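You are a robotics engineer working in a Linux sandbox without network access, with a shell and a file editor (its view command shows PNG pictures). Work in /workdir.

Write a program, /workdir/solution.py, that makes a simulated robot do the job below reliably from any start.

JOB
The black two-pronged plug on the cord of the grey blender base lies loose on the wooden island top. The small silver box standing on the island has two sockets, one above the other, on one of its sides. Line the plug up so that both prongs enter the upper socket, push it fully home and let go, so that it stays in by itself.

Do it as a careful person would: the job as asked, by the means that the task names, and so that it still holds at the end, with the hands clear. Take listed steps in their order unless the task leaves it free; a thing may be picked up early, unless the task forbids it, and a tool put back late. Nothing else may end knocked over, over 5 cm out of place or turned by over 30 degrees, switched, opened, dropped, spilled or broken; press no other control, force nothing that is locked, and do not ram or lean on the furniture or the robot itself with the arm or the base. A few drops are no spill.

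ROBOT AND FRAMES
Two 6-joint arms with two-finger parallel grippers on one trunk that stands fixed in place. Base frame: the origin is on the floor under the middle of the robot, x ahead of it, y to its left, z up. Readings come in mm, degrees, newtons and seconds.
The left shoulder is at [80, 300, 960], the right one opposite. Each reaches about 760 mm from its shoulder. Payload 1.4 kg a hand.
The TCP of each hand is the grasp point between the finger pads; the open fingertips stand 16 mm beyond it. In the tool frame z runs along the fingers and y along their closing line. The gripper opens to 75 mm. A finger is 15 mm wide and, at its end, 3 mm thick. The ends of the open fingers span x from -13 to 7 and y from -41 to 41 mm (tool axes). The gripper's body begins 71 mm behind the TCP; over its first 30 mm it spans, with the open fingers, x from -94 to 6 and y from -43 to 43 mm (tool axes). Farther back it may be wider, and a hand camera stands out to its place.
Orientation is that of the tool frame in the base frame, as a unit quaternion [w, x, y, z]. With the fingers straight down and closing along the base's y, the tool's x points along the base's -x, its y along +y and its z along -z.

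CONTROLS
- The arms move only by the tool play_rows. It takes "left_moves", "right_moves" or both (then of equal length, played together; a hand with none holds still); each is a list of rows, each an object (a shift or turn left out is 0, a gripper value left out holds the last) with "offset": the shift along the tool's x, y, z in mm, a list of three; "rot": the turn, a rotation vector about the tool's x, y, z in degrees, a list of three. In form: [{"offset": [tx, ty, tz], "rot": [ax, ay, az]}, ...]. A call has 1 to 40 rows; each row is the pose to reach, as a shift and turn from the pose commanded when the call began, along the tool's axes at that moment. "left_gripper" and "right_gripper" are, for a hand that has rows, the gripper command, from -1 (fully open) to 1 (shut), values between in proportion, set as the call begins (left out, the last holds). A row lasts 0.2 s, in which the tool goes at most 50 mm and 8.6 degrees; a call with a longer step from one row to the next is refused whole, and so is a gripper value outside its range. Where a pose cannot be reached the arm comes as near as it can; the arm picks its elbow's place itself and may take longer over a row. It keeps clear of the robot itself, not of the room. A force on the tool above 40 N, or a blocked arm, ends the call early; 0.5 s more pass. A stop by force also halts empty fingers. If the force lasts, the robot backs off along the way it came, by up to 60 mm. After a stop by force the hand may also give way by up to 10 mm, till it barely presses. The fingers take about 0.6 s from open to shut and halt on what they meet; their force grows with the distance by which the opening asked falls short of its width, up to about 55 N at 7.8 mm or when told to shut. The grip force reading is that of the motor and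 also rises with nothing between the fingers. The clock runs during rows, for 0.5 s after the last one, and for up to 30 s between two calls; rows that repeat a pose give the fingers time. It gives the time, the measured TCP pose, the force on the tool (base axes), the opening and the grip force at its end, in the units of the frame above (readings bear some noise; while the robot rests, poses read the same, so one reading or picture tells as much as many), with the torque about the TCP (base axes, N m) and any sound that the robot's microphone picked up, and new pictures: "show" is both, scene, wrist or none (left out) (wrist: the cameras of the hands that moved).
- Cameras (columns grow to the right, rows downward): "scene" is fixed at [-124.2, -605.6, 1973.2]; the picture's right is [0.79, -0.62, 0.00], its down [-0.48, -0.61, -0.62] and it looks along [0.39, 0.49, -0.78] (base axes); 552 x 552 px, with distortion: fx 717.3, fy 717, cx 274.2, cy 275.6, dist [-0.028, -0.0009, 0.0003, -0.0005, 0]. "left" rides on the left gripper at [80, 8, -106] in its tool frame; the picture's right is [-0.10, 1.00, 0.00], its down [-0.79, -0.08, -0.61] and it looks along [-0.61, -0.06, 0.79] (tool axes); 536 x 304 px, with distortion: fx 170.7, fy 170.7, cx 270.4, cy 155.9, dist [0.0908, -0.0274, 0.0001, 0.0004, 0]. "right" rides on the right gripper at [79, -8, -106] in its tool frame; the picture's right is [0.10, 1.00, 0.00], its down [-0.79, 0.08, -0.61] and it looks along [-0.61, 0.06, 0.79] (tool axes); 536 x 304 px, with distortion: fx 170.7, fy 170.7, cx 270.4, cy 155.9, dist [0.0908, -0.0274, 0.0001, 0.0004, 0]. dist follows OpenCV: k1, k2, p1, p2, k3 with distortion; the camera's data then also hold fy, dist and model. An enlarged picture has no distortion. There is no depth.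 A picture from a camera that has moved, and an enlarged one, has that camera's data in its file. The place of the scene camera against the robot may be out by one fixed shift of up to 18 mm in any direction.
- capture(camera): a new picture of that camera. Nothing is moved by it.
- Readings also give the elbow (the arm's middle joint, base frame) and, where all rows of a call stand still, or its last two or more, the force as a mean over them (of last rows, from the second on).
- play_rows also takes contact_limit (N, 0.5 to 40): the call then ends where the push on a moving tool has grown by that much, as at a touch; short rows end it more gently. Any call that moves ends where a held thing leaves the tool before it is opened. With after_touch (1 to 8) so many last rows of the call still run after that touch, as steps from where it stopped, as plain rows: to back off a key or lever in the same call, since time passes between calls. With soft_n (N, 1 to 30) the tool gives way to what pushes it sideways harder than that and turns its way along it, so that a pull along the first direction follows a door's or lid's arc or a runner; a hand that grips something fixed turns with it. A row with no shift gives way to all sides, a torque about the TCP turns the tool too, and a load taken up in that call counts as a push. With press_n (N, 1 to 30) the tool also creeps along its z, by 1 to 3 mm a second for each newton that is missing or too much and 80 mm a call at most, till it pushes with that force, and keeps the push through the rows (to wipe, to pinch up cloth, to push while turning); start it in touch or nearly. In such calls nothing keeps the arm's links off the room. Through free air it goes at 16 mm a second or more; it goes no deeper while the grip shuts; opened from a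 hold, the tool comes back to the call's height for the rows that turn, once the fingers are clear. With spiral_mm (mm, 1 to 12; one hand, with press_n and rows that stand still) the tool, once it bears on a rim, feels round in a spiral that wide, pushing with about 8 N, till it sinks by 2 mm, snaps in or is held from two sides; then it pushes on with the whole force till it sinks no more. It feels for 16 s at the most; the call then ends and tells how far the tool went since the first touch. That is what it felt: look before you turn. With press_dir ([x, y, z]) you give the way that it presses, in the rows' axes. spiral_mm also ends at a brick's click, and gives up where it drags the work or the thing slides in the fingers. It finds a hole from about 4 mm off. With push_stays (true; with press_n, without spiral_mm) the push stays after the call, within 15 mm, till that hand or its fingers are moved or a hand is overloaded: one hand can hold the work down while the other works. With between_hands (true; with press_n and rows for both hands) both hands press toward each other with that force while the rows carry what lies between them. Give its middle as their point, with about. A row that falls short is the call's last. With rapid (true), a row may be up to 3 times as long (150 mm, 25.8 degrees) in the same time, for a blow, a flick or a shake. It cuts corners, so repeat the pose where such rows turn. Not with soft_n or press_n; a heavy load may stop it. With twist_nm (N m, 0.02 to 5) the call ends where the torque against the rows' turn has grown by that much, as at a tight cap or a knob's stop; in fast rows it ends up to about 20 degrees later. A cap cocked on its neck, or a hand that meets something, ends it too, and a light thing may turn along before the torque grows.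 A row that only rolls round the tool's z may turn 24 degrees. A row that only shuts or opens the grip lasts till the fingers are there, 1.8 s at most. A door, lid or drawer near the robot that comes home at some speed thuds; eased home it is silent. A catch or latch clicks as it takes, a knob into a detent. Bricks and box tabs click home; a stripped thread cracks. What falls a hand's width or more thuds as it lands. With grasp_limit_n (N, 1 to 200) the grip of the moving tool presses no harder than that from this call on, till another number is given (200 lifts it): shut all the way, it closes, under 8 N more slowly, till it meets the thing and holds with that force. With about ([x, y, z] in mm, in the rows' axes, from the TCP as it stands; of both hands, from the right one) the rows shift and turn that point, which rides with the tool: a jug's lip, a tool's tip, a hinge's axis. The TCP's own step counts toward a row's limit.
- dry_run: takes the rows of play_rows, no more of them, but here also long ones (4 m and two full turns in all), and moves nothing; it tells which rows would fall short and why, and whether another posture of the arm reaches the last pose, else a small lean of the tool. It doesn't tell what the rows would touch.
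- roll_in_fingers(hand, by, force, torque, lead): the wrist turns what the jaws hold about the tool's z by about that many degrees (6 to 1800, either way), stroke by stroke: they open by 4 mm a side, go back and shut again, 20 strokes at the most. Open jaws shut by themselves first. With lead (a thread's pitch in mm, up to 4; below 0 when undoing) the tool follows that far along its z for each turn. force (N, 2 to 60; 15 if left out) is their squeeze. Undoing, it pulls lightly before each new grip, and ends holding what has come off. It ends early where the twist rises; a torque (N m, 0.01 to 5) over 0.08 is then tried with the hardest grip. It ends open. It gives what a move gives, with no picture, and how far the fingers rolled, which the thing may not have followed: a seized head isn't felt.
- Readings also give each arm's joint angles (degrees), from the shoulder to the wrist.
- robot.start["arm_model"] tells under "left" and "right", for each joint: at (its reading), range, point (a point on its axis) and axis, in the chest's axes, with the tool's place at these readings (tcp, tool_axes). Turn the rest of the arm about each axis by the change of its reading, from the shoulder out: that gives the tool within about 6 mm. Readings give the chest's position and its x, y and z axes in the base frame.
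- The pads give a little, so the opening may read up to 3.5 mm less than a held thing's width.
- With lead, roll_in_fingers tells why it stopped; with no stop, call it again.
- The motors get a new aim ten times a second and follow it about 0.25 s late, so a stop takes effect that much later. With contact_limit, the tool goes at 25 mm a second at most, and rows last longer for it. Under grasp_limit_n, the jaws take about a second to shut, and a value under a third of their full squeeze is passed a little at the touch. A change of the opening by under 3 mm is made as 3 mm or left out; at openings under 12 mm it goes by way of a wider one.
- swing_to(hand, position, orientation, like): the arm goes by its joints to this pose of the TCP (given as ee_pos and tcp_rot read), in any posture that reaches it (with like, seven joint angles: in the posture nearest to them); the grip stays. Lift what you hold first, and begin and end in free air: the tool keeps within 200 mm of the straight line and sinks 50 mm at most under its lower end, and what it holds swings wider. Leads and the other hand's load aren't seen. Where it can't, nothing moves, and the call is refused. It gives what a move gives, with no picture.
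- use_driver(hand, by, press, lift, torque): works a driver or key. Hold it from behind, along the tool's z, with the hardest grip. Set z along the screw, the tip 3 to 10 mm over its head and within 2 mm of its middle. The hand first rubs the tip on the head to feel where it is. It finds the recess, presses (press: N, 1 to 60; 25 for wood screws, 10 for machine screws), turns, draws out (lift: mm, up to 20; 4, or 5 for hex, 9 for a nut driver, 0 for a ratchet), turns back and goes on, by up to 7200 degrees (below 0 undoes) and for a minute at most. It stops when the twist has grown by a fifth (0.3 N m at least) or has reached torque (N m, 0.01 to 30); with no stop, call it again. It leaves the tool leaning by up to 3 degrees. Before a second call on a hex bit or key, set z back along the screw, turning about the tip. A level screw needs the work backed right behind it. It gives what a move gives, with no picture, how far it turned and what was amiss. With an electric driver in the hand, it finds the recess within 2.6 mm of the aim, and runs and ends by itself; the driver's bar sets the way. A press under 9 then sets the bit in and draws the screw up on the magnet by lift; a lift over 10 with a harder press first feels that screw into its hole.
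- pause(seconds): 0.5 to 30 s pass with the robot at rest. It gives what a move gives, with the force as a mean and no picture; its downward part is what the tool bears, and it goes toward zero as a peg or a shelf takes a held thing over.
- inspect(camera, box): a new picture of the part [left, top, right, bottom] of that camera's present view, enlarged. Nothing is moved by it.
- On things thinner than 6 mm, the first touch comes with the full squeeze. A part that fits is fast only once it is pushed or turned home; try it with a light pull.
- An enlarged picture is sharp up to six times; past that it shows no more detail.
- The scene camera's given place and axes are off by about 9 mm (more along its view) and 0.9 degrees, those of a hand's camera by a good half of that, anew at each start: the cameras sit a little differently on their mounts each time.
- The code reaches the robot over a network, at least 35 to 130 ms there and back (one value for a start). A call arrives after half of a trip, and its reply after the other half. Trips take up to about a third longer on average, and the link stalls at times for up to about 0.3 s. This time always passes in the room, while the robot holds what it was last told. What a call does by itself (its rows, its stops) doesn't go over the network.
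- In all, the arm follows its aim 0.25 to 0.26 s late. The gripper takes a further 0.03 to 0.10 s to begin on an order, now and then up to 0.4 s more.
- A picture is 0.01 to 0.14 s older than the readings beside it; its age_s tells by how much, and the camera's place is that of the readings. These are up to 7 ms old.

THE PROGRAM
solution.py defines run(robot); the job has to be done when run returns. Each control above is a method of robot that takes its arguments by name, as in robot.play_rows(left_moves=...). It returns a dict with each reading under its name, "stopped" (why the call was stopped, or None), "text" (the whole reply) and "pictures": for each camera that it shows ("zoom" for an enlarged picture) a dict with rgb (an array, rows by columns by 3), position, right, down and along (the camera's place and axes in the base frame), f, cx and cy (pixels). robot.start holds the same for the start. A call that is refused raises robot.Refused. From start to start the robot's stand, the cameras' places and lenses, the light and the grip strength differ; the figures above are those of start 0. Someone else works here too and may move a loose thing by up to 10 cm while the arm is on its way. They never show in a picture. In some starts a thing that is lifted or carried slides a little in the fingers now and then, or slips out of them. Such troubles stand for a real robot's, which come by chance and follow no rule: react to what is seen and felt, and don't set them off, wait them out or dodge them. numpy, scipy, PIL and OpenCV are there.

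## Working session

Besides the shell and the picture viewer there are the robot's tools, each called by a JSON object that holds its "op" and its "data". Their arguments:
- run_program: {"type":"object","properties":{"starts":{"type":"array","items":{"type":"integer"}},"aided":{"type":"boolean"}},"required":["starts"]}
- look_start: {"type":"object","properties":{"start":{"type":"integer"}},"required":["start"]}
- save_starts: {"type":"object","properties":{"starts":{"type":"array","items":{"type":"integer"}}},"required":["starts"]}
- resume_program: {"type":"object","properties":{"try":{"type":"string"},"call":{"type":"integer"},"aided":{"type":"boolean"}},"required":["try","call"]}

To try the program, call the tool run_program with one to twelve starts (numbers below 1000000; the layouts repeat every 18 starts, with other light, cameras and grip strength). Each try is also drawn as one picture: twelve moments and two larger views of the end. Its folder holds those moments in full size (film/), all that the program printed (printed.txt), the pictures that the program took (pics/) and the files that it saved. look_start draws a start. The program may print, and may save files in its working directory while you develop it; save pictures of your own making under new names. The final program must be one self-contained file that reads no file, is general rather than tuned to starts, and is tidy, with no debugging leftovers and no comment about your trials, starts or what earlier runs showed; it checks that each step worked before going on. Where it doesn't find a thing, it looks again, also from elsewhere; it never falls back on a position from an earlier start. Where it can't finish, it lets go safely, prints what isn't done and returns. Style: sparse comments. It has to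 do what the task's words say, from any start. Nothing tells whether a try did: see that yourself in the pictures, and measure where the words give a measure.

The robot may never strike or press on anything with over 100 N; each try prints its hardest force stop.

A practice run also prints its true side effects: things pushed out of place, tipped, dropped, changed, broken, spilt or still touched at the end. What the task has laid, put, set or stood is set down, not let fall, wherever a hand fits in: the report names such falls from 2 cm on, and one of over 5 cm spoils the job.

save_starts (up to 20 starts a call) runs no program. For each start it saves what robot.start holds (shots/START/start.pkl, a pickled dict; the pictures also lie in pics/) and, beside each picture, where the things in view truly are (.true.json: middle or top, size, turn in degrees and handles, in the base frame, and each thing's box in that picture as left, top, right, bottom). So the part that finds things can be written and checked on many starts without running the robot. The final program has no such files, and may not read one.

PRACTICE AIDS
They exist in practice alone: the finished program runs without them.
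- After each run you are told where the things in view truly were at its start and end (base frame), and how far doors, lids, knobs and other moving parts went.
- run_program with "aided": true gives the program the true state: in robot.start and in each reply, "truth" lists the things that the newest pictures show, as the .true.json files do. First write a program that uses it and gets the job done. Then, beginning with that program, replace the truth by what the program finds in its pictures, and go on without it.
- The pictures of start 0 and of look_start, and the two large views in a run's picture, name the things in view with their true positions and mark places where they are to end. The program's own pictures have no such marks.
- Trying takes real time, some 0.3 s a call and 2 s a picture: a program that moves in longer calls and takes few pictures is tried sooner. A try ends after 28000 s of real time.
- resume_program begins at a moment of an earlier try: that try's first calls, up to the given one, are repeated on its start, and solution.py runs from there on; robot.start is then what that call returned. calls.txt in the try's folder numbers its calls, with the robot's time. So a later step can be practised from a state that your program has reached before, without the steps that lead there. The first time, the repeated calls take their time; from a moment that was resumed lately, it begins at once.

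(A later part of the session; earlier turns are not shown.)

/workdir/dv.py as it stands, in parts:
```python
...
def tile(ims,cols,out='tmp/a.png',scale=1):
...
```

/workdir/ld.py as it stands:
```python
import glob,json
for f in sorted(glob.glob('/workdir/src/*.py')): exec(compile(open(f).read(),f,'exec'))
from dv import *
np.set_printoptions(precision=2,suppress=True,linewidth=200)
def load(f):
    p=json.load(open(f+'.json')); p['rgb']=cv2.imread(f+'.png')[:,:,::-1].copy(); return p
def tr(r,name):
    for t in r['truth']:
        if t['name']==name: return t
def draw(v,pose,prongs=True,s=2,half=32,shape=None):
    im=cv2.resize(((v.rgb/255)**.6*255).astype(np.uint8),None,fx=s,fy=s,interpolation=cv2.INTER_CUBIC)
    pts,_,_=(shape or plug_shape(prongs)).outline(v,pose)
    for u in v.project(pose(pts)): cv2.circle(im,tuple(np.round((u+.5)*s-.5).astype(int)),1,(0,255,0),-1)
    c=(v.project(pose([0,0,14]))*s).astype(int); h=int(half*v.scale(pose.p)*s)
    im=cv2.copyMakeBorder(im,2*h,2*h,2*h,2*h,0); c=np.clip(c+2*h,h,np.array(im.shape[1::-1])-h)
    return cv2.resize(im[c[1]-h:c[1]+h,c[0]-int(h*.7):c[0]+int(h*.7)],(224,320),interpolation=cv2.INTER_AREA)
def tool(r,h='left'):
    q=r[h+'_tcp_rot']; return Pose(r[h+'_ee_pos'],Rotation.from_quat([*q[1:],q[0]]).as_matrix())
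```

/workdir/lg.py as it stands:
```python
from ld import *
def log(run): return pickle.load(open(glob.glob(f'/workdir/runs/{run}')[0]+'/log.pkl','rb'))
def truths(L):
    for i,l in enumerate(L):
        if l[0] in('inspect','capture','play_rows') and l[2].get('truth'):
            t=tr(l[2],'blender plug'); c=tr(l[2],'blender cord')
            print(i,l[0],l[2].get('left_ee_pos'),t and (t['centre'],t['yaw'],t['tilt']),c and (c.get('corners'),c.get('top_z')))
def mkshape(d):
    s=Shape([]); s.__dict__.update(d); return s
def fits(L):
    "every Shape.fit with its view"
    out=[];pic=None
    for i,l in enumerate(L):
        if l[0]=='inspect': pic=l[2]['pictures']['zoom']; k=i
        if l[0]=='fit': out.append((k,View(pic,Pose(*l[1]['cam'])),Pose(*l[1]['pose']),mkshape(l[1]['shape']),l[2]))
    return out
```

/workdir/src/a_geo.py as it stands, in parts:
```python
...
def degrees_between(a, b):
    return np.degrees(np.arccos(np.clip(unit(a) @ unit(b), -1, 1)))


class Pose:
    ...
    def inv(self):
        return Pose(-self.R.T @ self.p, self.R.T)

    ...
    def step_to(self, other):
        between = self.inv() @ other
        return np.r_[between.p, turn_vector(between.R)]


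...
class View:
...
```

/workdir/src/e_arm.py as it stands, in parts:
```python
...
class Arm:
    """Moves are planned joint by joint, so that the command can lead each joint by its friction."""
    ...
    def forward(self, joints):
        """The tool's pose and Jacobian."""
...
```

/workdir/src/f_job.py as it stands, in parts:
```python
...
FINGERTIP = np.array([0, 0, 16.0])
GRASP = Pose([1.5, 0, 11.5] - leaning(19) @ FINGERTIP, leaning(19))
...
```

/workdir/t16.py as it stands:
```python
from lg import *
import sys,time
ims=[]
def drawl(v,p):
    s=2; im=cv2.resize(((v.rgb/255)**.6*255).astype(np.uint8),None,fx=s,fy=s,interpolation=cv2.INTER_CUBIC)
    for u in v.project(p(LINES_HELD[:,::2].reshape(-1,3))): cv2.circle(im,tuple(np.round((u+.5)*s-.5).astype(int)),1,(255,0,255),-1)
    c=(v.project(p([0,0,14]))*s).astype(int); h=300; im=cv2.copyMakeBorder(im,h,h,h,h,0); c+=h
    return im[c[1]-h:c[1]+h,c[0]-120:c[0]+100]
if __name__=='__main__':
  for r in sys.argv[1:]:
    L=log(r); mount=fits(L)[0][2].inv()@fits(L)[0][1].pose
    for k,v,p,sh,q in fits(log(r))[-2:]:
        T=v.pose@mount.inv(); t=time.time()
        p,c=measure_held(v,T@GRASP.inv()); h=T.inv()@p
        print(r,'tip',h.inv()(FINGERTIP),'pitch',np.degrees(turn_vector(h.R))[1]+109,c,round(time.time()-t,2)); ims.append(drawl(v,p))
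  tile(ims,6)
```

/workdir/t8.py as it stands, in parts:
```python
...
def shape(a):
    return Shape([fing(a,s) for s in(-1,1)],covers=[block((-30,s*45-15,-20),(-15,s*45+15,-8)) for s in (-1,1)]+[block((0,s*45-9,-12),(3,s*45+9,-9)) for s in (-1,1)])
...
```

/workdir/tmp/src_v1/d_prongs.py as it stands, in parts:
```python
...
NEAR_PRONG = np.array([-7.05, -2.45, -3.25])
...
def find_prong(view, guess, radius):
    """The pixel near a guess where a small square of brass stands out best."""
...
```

{"op": "run_program", "data": {"starts": [0,3,4,5,6,7], "aided": true}}

```text
start 0: the program ran to its end; ended at 71 s after 69 calls; force stops 0; side effects: none; picture: runs/027_start0/film.png
truly, at the start (base frame, mm): blender plug middle [500.0, 100.0, 918.0], turned -179.0 degrees; island outlet upper socket middle [490.0, -76.0, 998.0], turned -180.0 degrees; wind-up timer middle [529.0, 372.0, 942.0], turned 20.0 degrees; timer dial middle [539.0, 345.0, 944.0], turned to 0.0 degrees (shut 0.0, open 300.0); thing middle [490.0, -130.0, 965.0], turned -180.0 degrees; blender cord middle [557.0, 57.0, 949.0]; blender speed dial middle [680.0, 243.0, 985.0], turned to 0.0 degrees (shut 0.0, open 120.0); blender middle [680.0, 150.0, 975.0], turned -180.0 degrees; blender drive middle [680.0, 150.0, 1046.0], turned to -0.0 degrees (shut 0.0, open 180.0); boiled potato middle [748.0, 334.0, 926.0]; mashing bowl middle [750.0, 330.0, 936.0], turned 180.0 degrees
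truly, at the end (base frame, mm): blender plug middle [490.0, -55.0, 989.0], turned 180.0 degrees; island outlet upper socket middle [490.0, -76.0, 998.0], turned -180.0 degrees; thing middle [490.0, -130.0, 965.0], turned -180.0 degrees; blender cord middle [566.0, 12.0, 972.0]; kitchen scale middle [720.0, -50.0, 909.0], turned 0.0 degrees; blender middle [680.0, 150.0, 975.0], turned 180.0 degrees; blender drive middle [680.0, 150.0, 1046.0], turned to 0.0 degrees (shut 0.0, open 180.0); blender speed dial middle [680.0, 243.0, 985.0], turned to 0.0 degrees (shut 0.0, open 120.0); kitchen scale tare button middle [775.0, -136.0, 919.0], slid to -0.0 (shut 0.0, open 2.0); timer dial middle [539.0, 345.0, 944.0], turned to 0.0 degrees (shut 0.0, open 300.0); wind-up timer middle [529.0, 372.0, 942.0], turned 20.0 degrees
truly, parts that move: timer dial turns from 0 (shut) to 300 (open) degrees: 0 at the start, 0 to 0 on the way, 0 at the end; blender speed dial turns from 0 (shut) to 120 (open) degrees: 0 at the start, 0 to 0 on the way, 0 at the end; blender drive turns from 0 (shut) to 180 (open) degrees: -0 at the start, -0 to -0 on the way, 0 at the end; kitchen scale tare button slides from 0 (shut) to 2 (open) mm: -0 at the start, -0 to -0 on the way, -0 at the end

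start 3: the program ran to its end; ended at 496 s after 389 calls; force stops 0; side effects: none; picture: runs/027_start3/film.png
truly, at the start (base frame, mm): blender plug middle [500.0, 100.0, 918.0], turned -179.0 degrees; island outlet upper socket middle [490.0, -76.0, 998.0], turned -180.0 degrees; wind-up timer middle [529.0, 372.0, 942.0], turned 20.0 degrees; timer dial middle [539.0, 345.0, 944.0], turned to 0.0 degrees (shut 0.0, open 300.0); thing middle [490.0, -130.0, 965.0], turned -180.0 degrees; blender cord middle [557.0, 57.0, 949.0]; blender speed dial middle [680.0, 243.0, 985.0], turned to 0.0 degrees (shut 0.0, open 120.0); blender middle [680.0, 150.0, 975.0], turned -180.0 degrees; blender drive middle [680.0, 150.0, 1046.0], turned to -0.0 degrees (shut 0.0, open 180.0); boiled potato middle [748.0, 334.0, 926.0]; mashing bowl middle [750.0, 330.0, 936.0], turned 180.0 degrees
truly, at the end (base frame, mm): blender plug middle [485.0, 44.0, 920.0], turned -175.0 degrees; island outlet upper socket middle [490.0, -76.0, 998.0], turned -180.0 degrees; blender cord middle [555.0, 33.0, 949.0]; thing middle [490.0, -130.0, 965.0], turned -180.0 degrees; blender middle [680.0, 150.0, 975.0], turned -180.0 degrees; blender drive middle [680.0, 150.0, 1046.0], turned to -0.0 degrees (shut 0.0, open 180.0); timer dial middle [539.0, 345.0, 944.0], turned to 0.0 degrees (shut 0.0, open 300.0); blender speed dial middle [680.0, 243.0, 985.0], turned to 0.0 degrees (shut 0.0, open 120.0); wind-up timer middle [529.0, 372.0, 942.0], turned 20.0 degrees; kitchen scale middle [720.0, -50.0, 909.0], turned 0.0 degrees; kitchen scale tare button middle [775.0, -136.0, 919.0], slid to -0.0 (shut 0.0, open 2.0); mashing bowl middle [750.0, 330.0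, 936.0], turned 180.0 degrees; boiled potato middle [748.0, 334.0, 926.0]
truly, parts that move: timer dial turns from 0 (shut) to 300 (open) degrees: 0 at the start, 0 to 0 on the way, 0 at the end; blender speed dial turns from 0 (shut) to 120 (open) degrees: 0 at the start, 0 to 0 on the way, 0 at the end; blender drive turns from 0 (shut) to 180 (open) degrees: -0 at the start, -0 to -0 on the way, -0 at the end; kitchen scale tare button slides from 0 (shut) to 2 (open) mm: -0 at the start, -0 to -0 on the way, -0 at the end
Trying again: the plug has slipped in the fingers
Trying again: the prongs did not find the holes
Trying again: the prongs did not find the holes

start 4: the program ran to its end; ended at 66 s after 65 calls; force stops 0; side effects: none; picture: runs/027_start4/film.png
truly, at the start (base frame, mm): blender plug middle [600.0, 100.0, 918.0], turned -179.0 degrees; island outlet upper socket middle [590.0, -76.0, 998.0], turned -180.0 degrees; wind-up timer middle [629.0, 372.0, 942.0], turned 20.0 degrees; timer dial middle [639.0, 345.0, 944.0], turned to 0.0 degrees (shut 0.0, open 300.0); thing middle [590.0, -130.0, 965.0], turned -180.0 degrees; blender cord middle [657.0, 57.0, 949.0]; blender middle [780.0, 150.0, 975.0], turned -180.0 degrees; blender drive middle [780.0, 150.0, 1046.0], turned to -0.0 degrees (shut 0.0, open 180.0)
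truly, at the end (base frame, mm): blender plug middle [590.0, -55.0, 989.0], turned 180.0 degrees; island outlet upper socket middle [590.0, -76.0, 998.0], turned -180.0 degrees; thing middle [590.0, -130.0, 965.0], turned -180.0 degrees; blender cord middle [667.0, 12.0, 972.0]; kitchen scale middle [820.0, -50.0, 909.0], turned 0.0 degrees; blender middle [780.0, 150.0, 975.0], turned 180.0 degrees; blender drive middle [780.0, 150.0, 1046.0], turned to 0.0 degrees (shut 0.0, open 180.0); kitchen scale tare button middle [875.0, -136.0, 919.0], slid to -0.0 (shut 0.0, open 2.0); blender speed dial middle [780.0, 243.0, 985.0], turned to 0.0 degrees (shut 0.0, open 120.0); timer dial middle [639.0, 345.0, 944.0], turned to 0.0 degrees (shut 0.0, open 300.0); wind-up timer middle [629.0, 372.0, 942.0], turned 20.0 degrees
truly, parts that move: timer dial turns from 0 (shut) to 300 (open) degrees: 0 at the start, 0 to 0 on the way, 0 at the end; blender drive turns from 0 (shut) to 180 (open) degrees: -0 at the start, -0 to -0 on the way, 0 at the end; blender speed dial turns from 0 (shut) to 120 (open) degrees: 0 at the start, 0 to 0 on the way, 0 at the end; kitchen scale tare button slides from 0 (shut) to 2 (open) mm: -0 at the start, -0 to -0 on the way, -0 at the end

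start 5: the program ran to its end; ended at 415 s after 331 calls; force stops 0; side effects: none; picture: runs/027_start5/film.png
truly, at the start (base frame, mm): blender plug middle [550.0, 100.0, 918.0], turned -179.0 degrees; island outlet upper socket middle [540.0, -76.0, 998.0], turned -180.0 degrees; wind-up timer middle [579.0, 372.0, 942.0], turned 20.0 degrees; timer dial middle [589.0, 345.0, 944.0], turned to 0.0 degrees (shut 0.0, open 300.0); thing middle [540.0, -130.0, 965.0], turned -180.0 degrees; blender cord middle [607.0, 57.0, 949.0]; blender speed dial middle [730.0, 243.0, 985.0], turned to 0.0 degrees (shut 0.0, open 120.0); blender middle [730.0, 150.0, 975.0], turned -180.0 degrees; blender drive middle [730.0, 150.0, 1046.0], turned to -0.0 degrees (shut 0.0, open 180.0); mashing bowl middle [800.0, 330.0, 936.0], turned 180.0 degrees
truly, at the end (base frame, mm): blender plug middle [533.0, 50.0, 919.0], turned -173.0 degrees; island outlet upper socket middle [540.0, -76.0, 998.0], turned -180.0 degrees; blender cord middle [605.0, 33.0, 948.0]; thing middle [540.0, -130.0, 965.0], turned -180.0 degrees; blender middle [730.0, 150.0, 975.0], turned -180.0 degrees; blender drive middle [730.0, 150.0, 1046.0], turned to -0.0 degrees (shut 0.0, open 180.0); timer dial middle [589.0, 345.0, 944.0], turned to 0.0 degrees (shut 0.0, open 300.0); blender speed dial middle [730.0, 243.0, 985.0], turned to 0.0 degrees (shut 0.0, open 120.0); wind-up timer middle [579.0, 372.0, 942.0], turned 20.0 degrees; kitchen scale middle [770.0, -50.0, 909.0], turned 0.0 degrees; kitchen scale tare button middle [825.0, -136.0, 919.0], slid to -0.0 (shut 0.0, open 2.0); mashing bowl middle [800.0, 330.0, 936.0], turned 180.0 degrees
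truly, parts that move: timer dial turns from 0 (shut) to 300 (open) degrees: 0 at the start, 0 to 0 on the way, 0 at the end; blender speed dial turns from 0 (shut) to 120 (open) degrees: 0 at the start, 0 to 0 on the way, 0 at the end; blender drive turns from 0 (shut) to 180 (open) degrees: -0 at the start, -0 to -0 on the way, -0 at the end; kitchen scale tare button slides from 0 (shut) to 2 (open) mm: -0 at the start, -0 to -0 on the way, -0 at the end
Trying again: the prongs did not find the holes
Trying again: the plug has slipped in the fingers
Trying again: the plug cannot be made out in the hand

start 6: the program ran to its end; ended at 109 s after 90 calls; force stops 0; side effects: none; picture: runs/027_start6/film.png
truly, at the start (base frame, mm): blender plug middle [500.0, 100.0, 918.0], turned -179.0 degrees; island outlet upper socket middle [490.0, -76.0, 998.0], turned -180.0 degrees; wind-up timer middle [529.0, 372.0, 942.0], turned 20.0 degrees; timer dial middle [539.0, 345.0, 944.0], turned to 0.0 degrees (shut 0.0, open 300.0); thing middle [490.0, -130.0, 965.0], turned -180.0 degrees; blender cord middle [557.0, 57.0, 949.0]; blender speed dial middle [680.0, 243.0, 985.0], turned to 0.0 degrees (shut 0.0, open 120.0); blender middle [680.0, 150.0, 975.0], turned -180.0 degrees; blender drive middle [680.0, 150.0, 1046.0], turned to -0.0 degrees (shut 0.0, open 180.0); boiled potato middle [748.0, 334.0, 926.0]; mashing bowl middle [750.0, 330.0, 936.0], turned 180.0 degrees
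truly, at the end (base frame, mm): blender plug middle [490.0, -55.0, 989.0], turned 180.0 degrees; island outlet upper socket middle [490.0, -76.0, 998.0], turned -180.0 degrees; thing middle [490.0, -130.0, 965.0], turned -180.0 degrees; blender cord middle [566.0, 13.0, 972.0]; kitchen scale middle [720.0, -50.0, 909.0], turned 0.0 degrees; blender middle [680.0, 150.0, 975.0], turned -180.0 degrees; blender drive middle [680.0, 150.0, 1046.0], turned to -0.0 degrees (shut 0.0, open 180.0); blender speed dial middle [680.0, 243.0, 985.0], turned to 0.0 degrees (shut 0.0, open 120.0); kitchen scale tare button middle [775.0, -136.0, 919.0], slid to -0.0 (shut 0.0, open 2.0); timer dial middle [539.0, 345.0, 944.0], turned to 0.0 degrees (shut 0.0, open 300.0); wind-up timer middle [529.0, 372.0, 942.0], turned 20.0 degrees
truly, parts that move: timer dial turns from 0 (shut) to 300 (open) degrees: 0 at the start, 0 to 0 on the way, 0 at the end; blender speed dial turns from 0 (shut) to 120 (open) degrees: 0 at the start, 0 to 0 on the way, 0 at the end; blender drive turns from 0 (shut) to 180 (open) degrees: -0 at the start, -0 to -0 on the way, -0 at the end; kitchen scale tare button slides from 0 (shut) to 2 (open) mm: -0 at the start, -0 to -0 on the way, -0 at the end
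Trying again: the plug cannot be made out in the hand

start 7: the program ran to its end; ended at 70 s after 61 calls; force stops 0; side effects: none; picture: runs/027_start7/film.png
truly, at the start (base frame, mm): blender plug middle [600.0, 100.0, 918.0], turned -179.0 degrees; island outlet upper socket middle [590.0, -76.0, 998.0], turned -180.0 degrees; wind-up timer middle [629.0, 372.0, 942.0], turned 20.0 degrees; timer dial middle [639.0, 345.0, 944.0], turned to 0.0 degrees (shut 0.0, open 300.0); thing middle [590.0, -130.0, 965.0], turned -180.0 degrees; blender cord middle [657.0, 57.0, 949.0]; blender middle [780.0, 150.0, 975.0], turned -180.0 degrees; blender drive middle [780.0, 150.0, 1046.0], turned to -0.0 degrees (shut 0.0, open 180.0)
truly, at the end (base frame, mm): blender plug middle [581.0, 63.0, 918.0], turned -158.0 degrees; island outlet upper socket middle [590.0, -76.0, 998.0], turned -180.0 degrees; blender cord middle [655.0, 35.0, 949.0]; thing middle [590.0, -130.0, 965.0], turned -180.0 degrees; blender middle [780.0, 150.0, 975.0], turned -180.0 degrees; blender drive middle [780.0, 150.0, 1046.0], turned to -0.0 degrees (shut 0.0, open 180.0); kitchen scale middle [820.0, -50.0, 909.0], turned 0.0 degrees; blender speed dial middle [780.0, 243.0, 985.0], turned to 0.0 degrees (shut 0.0, open 120.0); timer dial middle [639.0, 345.0, 944.0], turned to 0.0 degrees (shut 0.0, open 300.0); wind-up timer middle [629.0, 372.0, 942.0], turned 20.0 degrees; kitchen scale tare button middle [875.0, -136.0, 919.0], slid to -0.0 (shut 0.0, open 2.0); mashing bowl middle [850.0, 330.0, 936.0], turned 180.0 degrees; boiled potato middle [848.0, 334.0, 926.0]
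truly, parts that move: timer dial turns from 0 (shut) to 300 (open) degrees: 0 at the start, 0 to 0 on the way, 0 at the end; blender drive turns from 0 (shut) to 180 (open) degrees: -0 at the start, -0 to -0 on the way, -0 at the end; blender speed dial turns from 0 (shut) to 120 (open) degrees: 0 at the start, 0 to 0 on the way, 0 at the end; kitchen scale tare button slides from 0 (shut) to 2 (open) mm: -0 at the start, -0 to -0 on the way, -0 at the end
Trying again: the plug cannot be made out in the hand
Trying again: the plug cannot be made out in the hand
Trying again: the plug is not where it was seen
```

```bash
cd /workdir && for s in 0 3 4 5 6; do echo == $s; grep "^take_aim\|^enter\|^push_home\|^line_up\|TROUBLE\|^press\|^settle\|^put_back" runs/027_start$s/notes.txt | sed 's/\.0\b//g; s/, /,/g' | cut -c1-150 | head -42; done
```

```text
== 0
line_up [498.7,-73.8,983.7]
take_aim [0. 0.] miss [-0.2,0.3] [-5.4,0.6,9.5] [496,-47,990,178,89]
enter True [-1.5,-0.5,2.3] [490,-53,989,-178,89]
press 10 [483.4,-59.9,985.4,-60.6,82.1,-82.2] F [1.2,10.2,-1.7] None [490,-53,989,-178,89]
press 16 [481.7,-61.8,986.4,-60.4,82.3,-82.8] F [3,12.4,-3.9] None [490,-54,989,-178,89]
press 21 [480,-63.4,986.8,-60.2,82.6,-83.1] F [3.9,18,-4.5] None [490,-54,989,-178,88]
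press 26 [485.4,-58.4,984.1,-62,81.4,-81.3] F [3.6,-2.8,-1.3] stopped in row 5 (left hand): the arm was blocked; the commanded pose is now the measure
press 0 [485.8,-57.9,983.9,-62.1,81.7,-81.9] F [2,-2.1,-1.9] None [490,-55,989,180,90]
settle [486.6,-57.2,983.6,-62.4,81.5,-81.7] F [0.1,1,-0.6]
press 3 [489.2,-54.1,983.5,-62.8,81.2,-81.3] F [2.7,-5.9,-0.7] None [490,-55,989,180,90]
push_home True [-2.5,-0.9,3.2] [490,-55,989,180,90]
== 3
see_held TROUBLE the plug has slipped in the fingers
line_up TROUBLE the plug has slipped in the fingers
put_back [483,68,918,-170,0]
line_up [483.8,-75.1,995.3]
take_aim [0. 0.] miss [-0.1,-0] [-6.6,-0.3,11.2] [499,-45,988,179,91]
enter True [-0.7,1,2] [490,-53,989,-178,92]
press 10 [467.3,-61.6,996.1,-58,80.4,-86] F [-0.3,11.3,0] None [490,-53,989,-178,91]
press 16 [465.5,-63.3,996.9,-57.7,80.8,-86.4] F [2,11.7,-1.7] None [490,-54,989,-178,91]
press 21 [469.8,-56.4,994.6,-59.4,79.2,-84.2] F [0.8,0.2,-0.2] stopped in row 5 (left hand): the arm was blocked; the commanded pose is now the measur
press 0 [470,-57.9,995.6,-57.9,80.5,-85.9] F [-2.7,1.9,0.3] None [490,-53,989,-178,91]
settle [470.7,-56.5,995.2,-58.2,80.2,-85.7] F [-1.4,1.8,0.1]
press 3 [480.4,-42.2,990.9,-60.3,78.8,-82.5] F [1.2,-1,-0.4] None [499,-39,984,-175,91]
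push_home False [-9.8,-8.8,17.6] [499,-39,980,-175,90]
take_aim [-3.  0.] miss [0.2,0.4] [-9.5,0.1,11.5] [501,-45,988,179,90]
enter False [-9.2,-1.5,1.7] [498,-54,987,-178,90]
take_aim [3. 0.] miss [0.1,-0.4] [-3,-0.7,10.6] [495,-45,987,179,90]
enter False [-3.8,-1.9,2.2] [493,-53,986,-177,90]
take_aim [ 0. -3.] miss [0,-0.3] [-6,-3.5,10.5] [497,-45,984,179,91]
enter False [-6,-2.6,3.5] [495,-52,985,-177,91]
take_aim [0. 3.] miss [0.4,-0.1] [-5.3,2.6,10.1] [497,-46,991,179,90]
enter True [-1.5,0.6,2.8] [490,-53,989,-179,90]
press 10 [467.2,-61,996.1,-55.8,81.8,-85.3] F [-0.6,11.9,-0.8] None [490,-53,989,-179,90]
press 16 [465.8,-62.7,997,-55.6,82.1,-85.7] F [1.8,12.7,-1.6] None [490,-54,989,-179,90]
press 21 [464.8,-64.4,997.2,-55.1,82.4,-86.2] F [-0.4,18.1,-0.6] None [490,-54,989,-179,90]
press 26 [468.5,-57.1,993.1,-57.4,80.9,-83.3] F [-2.7,2.8,0.2] stopped in row 5 (left hand): the arm was blocked; the commanded pose is now the measur
press 0 [469.1,-58.6,992.6,-55.5,83,-85.5] F [-2.3,2.9,0.5] None [490,-55,986,180,89]
settle [470.6,-56.7,988.3,-56,83.7,-84.1] F [0.1,0.6,0.2]
press 3 [479.8,-43.1,985.5,-58.2,81.8,-81.5] F [-0.1,-1.3,0.9] None [498,-41,979,-177,88]
push_home False [-8.5,-10.8,15.7] [498,-41,979,-177,88]
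take_aim [-3.2 -3. ] miss [0.6,-0] [-8.8,-3.3,10.8] [501,-45,985,179,90]
enter False [-13.1,-6.1,2.2] [502,-54,983,-177,90]
take_aim [3.2 3. ] miss [-0.3,-0.4] [-2.1,2.4,9.1] [494,-46,990,179,91]
enter True [-1.2,1.1,2.6] [490,-53,989,-179,91]
press 10 [467.4,-60.9,996.5,-57,81.6,-85.9] F [0,8.7,-1.7] None [490,-53,989,-179,91]
press 16 [465.7,-63,996.8,-56.6,81.9,-86.3] F [0.7,13.4,-2.4] None [490,-54,989,-179,90]
press 21 [464.2,-64.7,997.1,-56.3,82,-86.7] F [1.2,17.6,-1.2] None [490,-54,989,-179,90]
press 26 [467.7,-58.2,993.5,-58,80.9,-84.2] F [-0.1,2.4,0.3] stopped in row 5 (left hand): the arm was blocked; the commanded pose is now the measured
press 0 [468.9,-58.8,991.9,-56.8,82.9,-85.5] F [-1.2,2.2,-0.6] None [489,-55,985,180,90]
settle [470.4,-56.9,987.8,-57.3,83.3,-84.4] F [0.5,0.8,0.8]
press 3 [479.2,-43.2,983.7,-59.5,81.6,-81.4] F [1.5,-0.4,-0.1] None [498,-40,977,-176,89]
push_home False [-7.8,-12.5,15.5] [498,-40,977,-177,89]
take_aim [-3.2  3. ] miss [-0.2,0.3] [-9.2,3.1,10.3] [500,-46,991,179,91]
== 4
line_up [604.8,-75.9,973.9]
take_aim [0. 0.] miss [0,-0] [-5.6,-0.3,11.2] [596,-43,990,180,91]
enter True [-1.2,-1,0.7] [591,-53,989,-179,91]
press 10 [585.1,-64.7,975,-60.1,82.4,-79.4] F [-3.5,12.6,1] None [590,-54,989,-179,91]
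press 16 [583.6,-66.5,975.2,-59.9,82.8,-79.8] F [0.4,14.8,0.3] None [590,-54,989,-179,91]
press 21 [586.9,-62.4,974.3,-60.4,81.8,-78.1] F [4.8,-2.3,1.4] stopped in row 5 (left hand): the arm was blocked; the commanded pose is now the measur
press 0 [588.1,-60.9,974.4,-60.1,82.1,-77.9] F [1.5,-1.6,0.2] None [590,-55,989,180,90]
settle [589,-60,974,-60.1,82,-77.7] F [0.2,-0.5,0]
press 3 [590.5,-57.2,973.9,-60.5,81.7,-77.3] F [2.6,-4.3,-0.3] None [590,-55,989,180,90]
push_home True [-2.1,-1.4,1.9] [590,-55,989,180,90]
== 5
line_up [544.2,-75.5,987]
take_aim [0. 0.] miss [-0.3,0.1] [-5.8,-0.2,10] [546,-45,989,179,90]
enter True [-0.9,0,1.4] [541,-53,989,-178,90]
press 10 [530.1,-60.3,988.2,-58.3,80.1,-81.5] F [-2.4,12.2,1.3] None [540,-54,989,-178,90]
press 16 [528.5,-62,988.9,-58.1,80.4,-82] F [1.5,12.3,-1.1] None [540,-54,989,-179,90]
press 21 [531.8,-55.4,985.5,-59.9,79,-79.4] F [-1.5,2.7,1.3] stopped in row 5 (left hand): the arm was blocked; the commanded pose is now the measured
press 0 [532.1,-57.3,984.5,-58.2,81.2,-81.6] F [-2.4,2.1,0.8] None [540,-55,986,-180,90]
settle [533.4,-55.7,982,-58.6,81.6,-80.9] F [-0.3,0.5,0.6]
press 3 [542.9,-39.3,978.4,-60.7,79.8,-77.8] F [1.6,-0.6,-1.5] None [549,-39,980,-176,89]
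push_home False [-10.6,-11.9,18.1] [549,-39,978,-176,89]
take_aim [-3.  0.] miss [0.6,-0.3] [-8.1,-0.5,10.4] [548,-45,988,179,91]
enter False [-13.7,-1.2,0.8] [553,-54,988,-178,92]
take_aim [3. 0.] miss [0.3,0.2] [-1.9,-0,9.6] [542,-45,989,179,90]
enter False [-5.4,1.3,1.5] [544,-55,990,-178,91]
take_aim [ 0. -3.] miss [0,-0.1] [-5.4,-3.3,10] [546,-45,986,179,90]
enter False [-7.3,-7.4,1] [547,-55,982,-179,90]
take_aim [0. 3.] miss [0.2,0.1] [-5,2.9,9.7] [545,-46,992,179,90]
enter False [-4.3,3,0.8] [544,-54,992,-178,89]
take_aim [-3.2 -3. ] miss [-0.5,0.4] [-9.3,-2.9,10.3] [550,-45,986,179,90]
enter False [-10.1,-6.3,1.2] [550,-54,983,-178,90]
take_aim [3.2 3. ] miss [0.2,0.5] [-2.1,3.3,10.1] [543,-45,992,179,90]
enter False [-2.3,-7.5,0.3] [542,-54,982,-178,90]
take_aim [-3.2  3. ] miss [0.6,0.2] [-7.9,3,9.8] [548,-45,992,179,91]
enter False [-9.1,1.3,0.7] [549,-54,990,-179,91]
take_aim [ 3.2 -3. ] miss [-0.1,0] [-1.9,-3.2,9.4] [543,-46,986,179,90]
enter False [-3.2,-3.2,0.5] [543,-54,986,-179,90]
put_back [531,70,918,-176,0]
see_held TROUBLE the plug has slipped in the fingers
line_up TROUBLE the plug has slipped in the fingers
put_back [533,68,918,-176,0]
line_up [543.6,-75.7,987.2]
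take_aim [0. 0.] miss [0.1,0] [-5.9,-0.2,10.8] [546,-45,989,179,90]
enter True [-0.9,-0.1,1.7] [541,-53,989,-180,89]
press 10 [529.9,-61.3,988.8,-56.1,82.1,-83.4] F [0.7,9.8,-2] None [540,-54,989,180,89]
press 16 [528.4,-63.2,989.2,-55.7,82.4,-83.8] F [1.7,12.4,-2.4] None [540,-54,989,180,89]
press 21 [531.3,-57.7,987.3,-57.3,81.1,-81.8] F [1.7,-0.6,-0.4] stopped in row 5 (left hand): the arm was blocked; the commanded pose is now the measu
press 0 [532.1,-57.6,987.3,-56.2,82.3,-83.3] F [-1.8,2.1,0.2] None [540,-53,989,179,89]
settle [532.6,-56.6,987,-56.3,82.1,-82.9] F [0.4,-0.3,-0.3]
press 3 [542.4,-41.8,986,-58.2,79.9,-80.8] F [1.2,-0.6,1.3] None [548,-39,988,-178,90]
push_home False [-11,-4.5,18.3] [549,-39,986,-178,89]
take_aim [-3.  0.] miss [-0.8,0.4] [-9.4,0.2,10.2] [550,-45,990,175,90]
enter False [-12.2,6.2,1.3] [551,-54,995,178,90]
== 6
see_held TROUBLE the plug cannot be made out in the hand
put_back [500,81,918,-175,2]
line_up [489.7,-76,993.7]
take_aim [0. 0.] miss [-0,0.3] [-7.1,0.2,11.3] [499,-43,988,179,90]
enter True [0.2,0.9,1.5] [490,-53,989,-178,90]
press 10 [472.4,-59.1,995.2,-58.4,79.8,-84.3] F [-2.1,12,-0.9] None [490,-54,989,-178,90]
press 16 [471.2,-60.8,995.9,-57.9,80,-84.6] F [0.3,12.3,-0.6] None [490,-54,989,-178,90]
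press 21 [469.5,-63.1,996.4,-57.5,80.3,-85.2] F [2.9,16.4,-3.7] None [490,-55,989,-179,90] heard: snap
press 0 [474.8,-55.2,994.1,-58.6,79.6,-83.6] F [0.9,-1.4,-0.4] None [490,-55,989,-179,90]
settle [475.1,-55.1,993.6,-58.6,79.8,-83.8] F [0,0.8,0.5]
press 3 [477,-52.6,993.6,-58.8,79.4,-83.4] F [2.1,-3.9,-0.7] None [490,-55,989,-179,90]
push_home True [-0.2,0.5,1.9] [490,-55,989,-179,90]
```

```bash
cd /workdir && sed 's/\.0\b//g; s/, /,/g' runs/027_start7/notes.txt | cut -c1-150 | head -80; cat t18.py; cat t21.py
```

```text
move [397.8,302.7,973.9] err [0.1,-0.4,-1.1] [600,100,918,-179,0] F [-3.2,-0.1,-2.8]
move [388.8,188.6,1049.6] err [-1.2,-1.4,-0.4] [600,100,918,-179,0] F [2.6,0,2.1]
calibrate True 0.69 [83,10.9,-105.2,-27.9,-31.3,92.1]
spot_socket [586.5,-74.1,990.1,0.8,127.1,125.1]
move [389.6,190.7,1049.2] err [-0.4,0.7,-0.8] [600,100,918,-179,0] F [-3.4,0.3,-1.6]
spot_plug [602.1,99.2,898.2,-0.2,-0.6,0.8] 0.88
grip 52 52 None [600,100,918,-179,0]
move [527.1,99.1,996.1] err [-0.4,0.7,1.9] [600,100,918,-179,0] F [-0.7,0.3,1.1]
follow_plug [603.3,98.4,900.6,-0.2,-0.1,0.9] 0.82 [600,100,918,-179,0]
move [552,97.8,975.4] err [-1.5,-0.1,0.2] [600,100,918,-179,0] F [-4.4,2.6,0.6]
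follow_plug [603.9,100.5,900.9,-0.4,0.8,0.4] 0.83 [600,100,918,-179,0]
move [570.2,100.5,964.9] err [1.1,-0.2,0.9] [600,100,918,-179,0] F [-3.2,0.6,0.5]
follow_plug [603.9,100.6,900.7,-0.2,0.3,0.5] 0.84 [600,100,918,-179,0]
move [584.9,99.4,927.1] err [0.6,-1,3.7] [600,100,918,-179,0] F [-0.5,-1.3,2.4]
move [590.6,100.6,916.8] err [0.3,0.1,-0.6] [601,100,918,-179,2] F [-3.3,1.4,2.2]
grip 30 30 None [600,101,919,-179,4]
grip 0 19.2 None [600,101,918,-180,0]
grip 0 19.2 None [601,101,918,-180,0]
move [588.2,100.6,952.4] err [-2.4,0,-9.4] [598,102,932,-179,8] F [-0.5,-0.5,-3.4]
see_held TROUBLE the plug cannot be made out in the hand
move [590.9,101.9,961.5] err [0.3,1.3,-0.3] [600,101,941,-179,7] F [0.3,0.2,-2.9]
move [595.9,96.6,937.5] err [5.3,-4,22.7] [607,98,919,-179,5] F [-1.2,-0.2,3.5]
grip 32 31.6 None [607,98,919,175,2]
grip 75 74.4 None [604,87,920,180,11]
move [517.9,97.4,985.9] err [1.7,-0.4,-4.2] [602,90,918,-179,2] F [2.7,-1.2,-0.6]
let_go [602,90,918,-179,2]
put_back [602,90,918,-179,2]
move [389.6,191.2,1049.1] err [-0.4,1.2,-0.9] [602,90,918,-179,2] F [-1.2,-0.4,-2.3]
spot_plug [605.2,87.7,898.8,-0.9,-3,1.7] 0.91
grip 52 51.6 None [602,90,918,-179,2]
move [523.8,85.3,993] err [-2.7,-1.6,1.5] [602,90,918,-179,2] F [-3.9,2.3,1.1]
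follow_plug [605.4,88.7,901.7,0.1,0.1,2.1] 0.83 [602,90,918,-179,2]
move [557.1,87,979.7] err [1.2,0.2,3.2] [602,90,918,-179,2] F [-4.3,2.6,-0.6]
follow_plug [605.6,91,901.2,-0.1,0.4,1.5] 0.84 [602,90,918,-179,2]
move [570,90.4,962.2] err [-0.4,0.2,-1.9] [602,90,918,-179,2] F [-4.5,2,0.2]
follow_plug [606.1,90.4,901.2,-0.2,-0.1,1] 0.86 [602,90,918,-179,2]
move [586.7,89.7,924.1] err [0.2,-0.4,0.2] [603,90,918,-179,1] F [-5,2.4,0.8]
move [593.6,87.5,922.8] err [1.1,-2.7,4.9] [603,90,918,-179,2] F [-5.2,1.7,1.1]
grip 30 29.6 None [603,91,919,-179,6]
grip 0 19.2 None [604,87,918,-179,2]
grip 0 19.2 None [604,87,918,-179,2]
move [591.4,89,956.5] err [-2.2,1.5,-11.3] [601,89,951,-179,3] F [-1.2,0.8,-4.1]
see_held TROUBLE the plug cannot be made out in the hand
move [592.5,87.1,966.2] err [-1.1,-0.4,-1.6] [602,88,961,-179,2] F [0.3,0.2,-3]
move [596.7,87.9,929.3] err [3.1,0.4,8.5] [606,87,925,-179,1] F [0.3,0.9,2.2]
grip 32 32.4 None [600,82,922,-179,8]
grip 75 74.8 None [598,61,922,-179,9]
move [521.9,83.9,993.7] err [1.4,-3.4,2] [581,63,918,-158,0] F [4.7,-1.4,-0.9]
let_go [581,63,918,-158,0]
put_back [581,63,918,-158,0]
move [389.9,190.5,1051.2] err [-0.1,0.5,1.2] [581,63,918,-158,0] F [-3.1,0.7,-2.3]
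spot_plug [584.4,60.3,897.7,-0.4,-0.2,22.2] 0.96
grip 52 52 None [581,63,918,-158,0]
move [515.7,32.4,993.7] err [-0,-0.7,-0.5] [581,63,918,-158,0] F [-3.1,4.7,-1]
follow_plug [583.5,60.9,900.4,-0.2,0.5,23] 0.72 [581,63,918,-158,0]
move [536.7,45.6,977.1] err [-1.7,3.7,1.5] [581,63,918,-158,0] F [-4.7,3.4,-0.6]
follow_plug TROUBLE the plug is not where it was seen
put_back [581,63,918,-158,0]
from lg import *
from t16 import drawl
import sys
def helds(r):
    L=log(r); out=[]
    for l in L:
        if l[0]=='inspect': pic=l[2]['pictures']['zoom']
        if l[0]=='held': out.append((View(pic,Pose(*l[1]['cam'])),Pose(*l[1]['guess']),Pose(*l[1]['pose']),l[2]))
    return out
if __name__=='__main__':
    ims=[]
    for r in sys.argv[1:]:
        for v,g,p,c in helds(r)[-2:]:
            print(c); ims.append(drawl(v,p))
    tile(ims,6)
from t18 import *
import glob,os,time
ims=[]; rows=[]
for pat in sys.argv[1:]:
  for d in sorted(glob.glob('runs/'+pat)):
    r=os.path.basename(d)
    for k,(v,g,p,c) in enumerate(helds(r)):
        px,b=find_prong(v,g(NEAR_PRONG),(4,14)); q,c2=measure_held(v,g)
        st=(g.step_to(q)*[1,1,1,57,57,57])[[0,1,2,4]]
        rows.append((np.sqrt(c2).mean(),r,k,round(b,2),np.round(c2,2),np.round(st,1),drawl(v,q)))
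rows.sort(key=lambda r:r[0])
for r in rows[:10]: print(round(r[0],2),*r[1:6])
S=np.array([r[5] for r in rows if r[2]>0]); print(len(rows),'median abs',np.median(np.abs(S),0),'90%',np.percentile(np.abs(S),90,axis=0))
tile([r[6] for r in rows[:8]],8,scale=.7)
```

```bash
cd /workdir && cat > t26.py <<'EOF'
from lg import *
import sys
class R: pass
rows=[]
for d in sorted(glob.glob('runs/02[2347]_start*')):
    run=d[5:]
    L=log(run); r=R(); r.start=L[0][2]; a=Arm(r); prev=None
    for i,l in enumerate(L):
        if l[0]=='play_rows': t0=prev['t'] if prev else 0; before=prev; rep=prev=l[2]; kw=l[1]
        if l[0]=='joints': J=l[1]
        if l[0]=='note' and l[1]=='press' and l[2][0]>12:
            c=a.forward(J['cmd'])[0]; m=a.forward(J['q0'])[0]; s=m.step_to(c); s0=m.step_to(a.forward(J['q0']+J['lead'])[0])
            rows.append((np.linalg.norm(s[:3]),run,l[2][0],'from',round(np.linalg.norm(s0[:3])),'to',round(np.linalg.norm(s[:3])),'deg',round(np.degrees(np.linalg.norm(s[3:])),1),np.degrees(J['cmd']-J['q0']).round(1)[[0,2,4]],'rows',len(kw['left_moves']),'dt',round(rep['t']-t0,1),round(kw.get('press_n',0)),(rep['stopped'] or '')[:16],before['left_contact_force'][1],rep['left_contact_force'][1]))
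rows.sort()
for r in rows: print(*r[1:])
print(rep['text'][:0])
for l in log('027_start4'):
    if l[0]=='play_rows' and l[2]['stopped']: print(l[2]['stopped'])
EOF
python3 t26.py
```

```text
027_start3 16 from 55 to 90 deg 19.2 [  4.9  -1.8 -14.3] rows 5 dt 1.6 6  9.7 13.2
027_start3 16 from 55 to 90 deg 19.4 [  4.7  -1.8 -14.7] rows 5 dt 1.6 6  11.9 12.7
023_start3 16 from 55 to 90 deg 19.1 [  4.9  -1.8 -14.1] rows 4 dt 1.3 0  10.7 14.0
027_start6 16 from 55 to 90 deg 19.2 [  4.8  -1.9 -14.4] rows 5 dt 1.7 6  12.0 12.3
027_start3 16 from 55 to 90 deg 19.3 [  4.9  -1.8 -14.4] rows 5 dt 1.6 6  9.2 12.5
027_start3 16 from 55 to 90 deg 19.3 [  4.9  -1.8 -14.5] rows 5 dt 1.6 6  8.7 13.4
027_start3 16 from 56 to 91 deg 19.4 [  4.9  -1.8 -14.4] rows 5 dt 1.6 6  13.0 13.4
027_start3 16 from 56 to 91 deg 19.5 [  4.9  -1.7 -14.6] rows 5 dt 1.5 6  11.3 11.7
023_start3 16 from 56 to 91 deg 19.5 [  4.9  -1.8 -14.6] rows 4 dt 1.4 0  10.8 16.7
027_start0 16 from 59 to 96 deg 20.1 [  5.1  -2.2 -14.8] rows 5 dt 1.6 6  10.2 12.4
022_start1 14 from 55 to 98 deg 18.3 [  5.3  -1.4 -13. ] rows 4 dt 1.4 0  20.6 25.1
023_start2 16 from 60 to 98 deg 19.6 [  5.2  -2.  -14.1] rows 4 dt 1.9 0 stopped in row 4 7.9 -0.9
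027_start5 16 from 61 to 98 deg 19.3 [  5.5  -1.6 -13.8] rows 5 dt 1.6 6  9.8 12.4
027_start5 16 from 61 to 99 deg 19.7 [  5.4  -1.6 -14.3] rows 5 dt 1.6 6  12.2 12.3
024_start1 16 from 68 to 110 deg 20.4 [  6.1  -1.5 -14.2] rows 4 dt 1.4 0  15.3 18.7
027_start4 16 from 69 to 113 deg 20.9 [  6.2  -1.6 -14.7] rows 5 dt 1.6 6  12.6 14.8
027_start3 21 from 87 to 116 deg 24.9 [  6.3  -2.2 -18.6] rows 5 dt 1.6 11  13.2 18.4
027_start3 21 from 87 to 116 deg 25.1 [  6.2  -2.3 -18.8] rows 5 dt 2.1 11 stopped in row 5 12.5 0.6
023_start3 21 from 87 to 116 deg 24.8 [  6.4  -2.3 -18.4] rows 4 dt 1.4 0  14.0 19.4
027_start3 21 from 87 to 116 deg 25.2 [  6.2  -2.3 -19. ] rows 5 dt 1.5 11  12.7 18.1
027_start6 21 from 88 to 117 deg 25.0 [  6.2  -2.3 -18.7] rows 5 dt 1.6 11  12.3 16.4
027_start3 21 from 88 to 117 deg 25.1 [  6.3  -2.3 -18.8] rows 5 dt 1.6 11  13.4 17.6
027_start3 21 from 88 to 117 deg 25.2 [  6.3  -2.2 -18.9] rows 5 dt 1.6 11  13.4 20.3
027_start3 21 from 88 to 118 deg 25.2 [  6.3  -2.3 -18.9] rows 5 dt 2.1 11 stopped in row 5 11.7 0.2
023_start3 21 from 88 to 118 deg 25.5 [  6.2  -2.2 -19.3] rows 4 dt 1.4 0  16.7 21.3
027_start0 21 from 94 to 124 deg 26.1 [  6.5  -2.8 -19.2] rows 5 dt 1.6 11  12.4 18.0
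027_start5 21 from 96 to 127 deg 25.1 [  7.1  -2.1 -17.9] rows 5 dt 2.1 11 stopped in row 5 12.4 -0.6
027_start5 21 from 97 to 129 deg 25.7 [  7.   -2.1 -18.6] rows 5 dt 2.1 11 stopped in row 5 12.3 2.7
023_start3 25 from 114 to 137 deg 29.3 [  7.5  -2.6 -21.9] rows 4 dt 1.9 0 stopped in row 4 19.4 1.9
023_start3 25 from 115 to 139 deg 30.1 [  7.3  -2.5 -22.8] rows 4 dt 1.8 0 stopped in row 4 21.3 2.2
027_start3 26 from 114 to 142 deg 30.4 [  7.9  -2.7 -22.6] rows 5 dt 2.1 16 stopped in row 5 18.4 0.7
024_start1 21 from 108 to 143 deg 26.4 [  7.9  -1.9 -18.6] rows 4 dt 1.9 0 stopped in row 4 18.7 -4.1
027_start3 26 from 114 to 143 deg 31.0 [  7.7  -2.7 -23.3] rows 5 dt 2.1 16 stopped in row 5 17.6 2.4
027_start3 26 from 114 to 143 deg 30.9 [  7.8  -2.7 -23. ] rows 5 dt 2.1 16 stopped in row 5 18.1 2.8
027_start3 26 from 115 to 144 deg 30.5 [  8.1  -2.7 -22.4] rows 5 dt 2.1 16 stopped in row 5 20.3 3.8
027_start4 21 from 110 to 146 deg 27.1 [  8.   -2.  -19.1] rows 5 dt 2.1 11 stopped in row 5 14.8 -2.3
027_start0 26 from 122 to 152 deg 32.1 [  8.   -3.4 -23.7] rows 5 dt 2.1 16 stopped in row 5 18.0 -2.8

stopped in row 5 (left hand): the arm was blocked; the commanded pose is now the measured one
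```

```bash
cd /workdir && cat t16.py | head -30; cat dv.py; cat > t27.py <<'EOF'
from t18 import *
import glob,os
ims=[]
for pat in sys.argv[1:]:
  for d in sorted(glob.glob('runs/'+pat)):
    r=os.path.basename(d); L=log(r); H=None
    for l in L:
        if l[0]=='inspect': pic=l[2]['pictures']['zoom']; tt=l[2].get('truth') and tr(l[2],'blender plug')
        if l[0]=='play_rows': rep=l[2]
        if l[0]=='held': H=(View(pic,Pose(*l[1]['cam'])),Pose(*l[1]['guess']),Pose(*l[1]['pose']),l[2])
        if l[0]=='note' and l[1]=='see_held' and 'TROUBLE' in l[2]:
            v,g,p,c=H; T=tool(rep); h=T.inv()@p
            print(r,l[2][8:40],np.round(c,2),'brass',round(find_prong(v,g(NEAR_PRONG),(4,14))[1],2),'tip',h.inv()(FINGERTIP).round(1),round(degrees_between(h.z,GRASP.inv().z),1),rep['left_opening'],tt and (tt['centre'],tt['tilt']),rep['left_ee_pos'])
            im=drawl(v,p); full=cv2.resize(((v.rgb/255)**.7*255).astype(np.uint8),(int(im.shape[0]*536/304),im.shape[0])); ims.append(np.hstack([im,full]))
tile(ims,2)
EOF
python3 t27.py '027*'
```

```text
from lg import *
import sys,time
ims=[]
def drawl(v,p):
    s=2; im=cv2.resize(((v.rgb/255)**.6*255).astype(np.uint8),None,fx=s,fy=s,interpolation=cv2.INTER_CUBIC)
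    for u in v.project(p(LINES_HELD[:,::2].reshape(-1,3))): cv2.circle(im,tuple(np.round((u+.5)*s-.5).astype(int)),1,(255,0,255),-1)
    c=(v.project(p([0,0,14]))*s).astype(int); h=300; im=cv2.copyMakeBorder(im,h,h,h,h,0); c+=h
    return im[c[1]-h:c[1]+h,c[0]-120:c[0]+100]
if __name__=='__main__':
  for r in sys.argv[1:]:
    L=log(r); mount=fits(L)[0][2].inv()@fits(L)[0][1].pose
    for k,v,p,sh,q in fits(log(r))[-2:]:
        T=v.pose@mount.inv(); t=time.time()
        p,c=measure_held(v,T@GRASP.inv()); h=T.inv()@p
        print(r,'tip',h.inv()(FINGERTIP),'pitch',np.degrees(turn_vector(h.R))[1]+109,c,round(time.time()-t,2)); ims.append(drawl(v,p))
  tile(ims,6)
import pickle,numpy as np,cv2
def data(s,run='010'): return pickle.load(open(f'/workdir/runs/{run}_start{s}/data.pkl','rb'))
def tile(ims,cols,out='tmp/a.png',scale=1):
    rows=[]
    for i in range(0,len(ims),cols):
        r=ims[i:i+cols]; H=max(x.shape[0] for x in r)
        rows.append(np.hstack([cv2.copyMakeBorder(np.ascontiguousarray(x),0,H-x.shape[0],0,2,0) for x in r]))
    W=max(r.shape[1] for r in rows)
    im=np.vstack([cv2.copyMakeBorder(r,0,2,0,W-r.shape[1],0) for r in rows])[:,:,::-1]
    if scale!=1: im=cv2.resize(im,None,fx=scale,fy=scale,interpolation=cv2.INTER_AREA)
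    cv2.imwrite('/workdir/'+out,im)
027_start3 the plug has slipped in the fing [0.45 0.7  0.4  0.78 0.86 0.   0.22] brass 0.55 tip [ 8.4 -1.3 11.9] 7.0 19.1 ([500.0, 7.0, 999.0], 93) [480.3, 15.7, 1003.2]
027_start5 the plug has slipped in the fing [0.4  0.26 0.27 1.42 1.47 0.   0.33] brass 0.34 tip [-1.2 -0.3 11.5] 13.7 19.3 ([554.0, 13.0, 1001.0], 89) [545.9, 20.4, 997.3]
027_start5 the plug cannot be made out in t [0.14 0.14 0.1  0.35 0.   0.23 0.66] brass 0.46 tip [-1.3 -0.2  9.1] 5.0 19.0 ([548.0, -39.0, 986.0], 90) [540.2, -42.9, 984.6]
027_start6 the plug cannot be made out in t [0.78 0.92 0.06 0.01 1.29 0.   1.07] brass 0.34 tip [-10.5   0.1  17.7] 5.0 19.0 ([494.0, 41.0, 983.0], 90) [479.2, 45.7, 987.4]
027_start7 the plug cannot be made out in t [0. 0. 0. 0. 0. 0. 0.] brass 0.0 tip [ 1.5  0.  11.5] 0.0 18.8 ([598.0, 102.0, 932.0], 8) [588.2, 100.6, 952.4]
027_start7 the plug cannot be made out in t [0.4  0.47 0.56 0.27 0.74 1.22 0.11] brass 0.49 tip [ 3.7 -1.1 15.8] 0.7 19.2 ([601.0, 89.0, 951.0], 3) [591.4, 89.0, 956.5]
```

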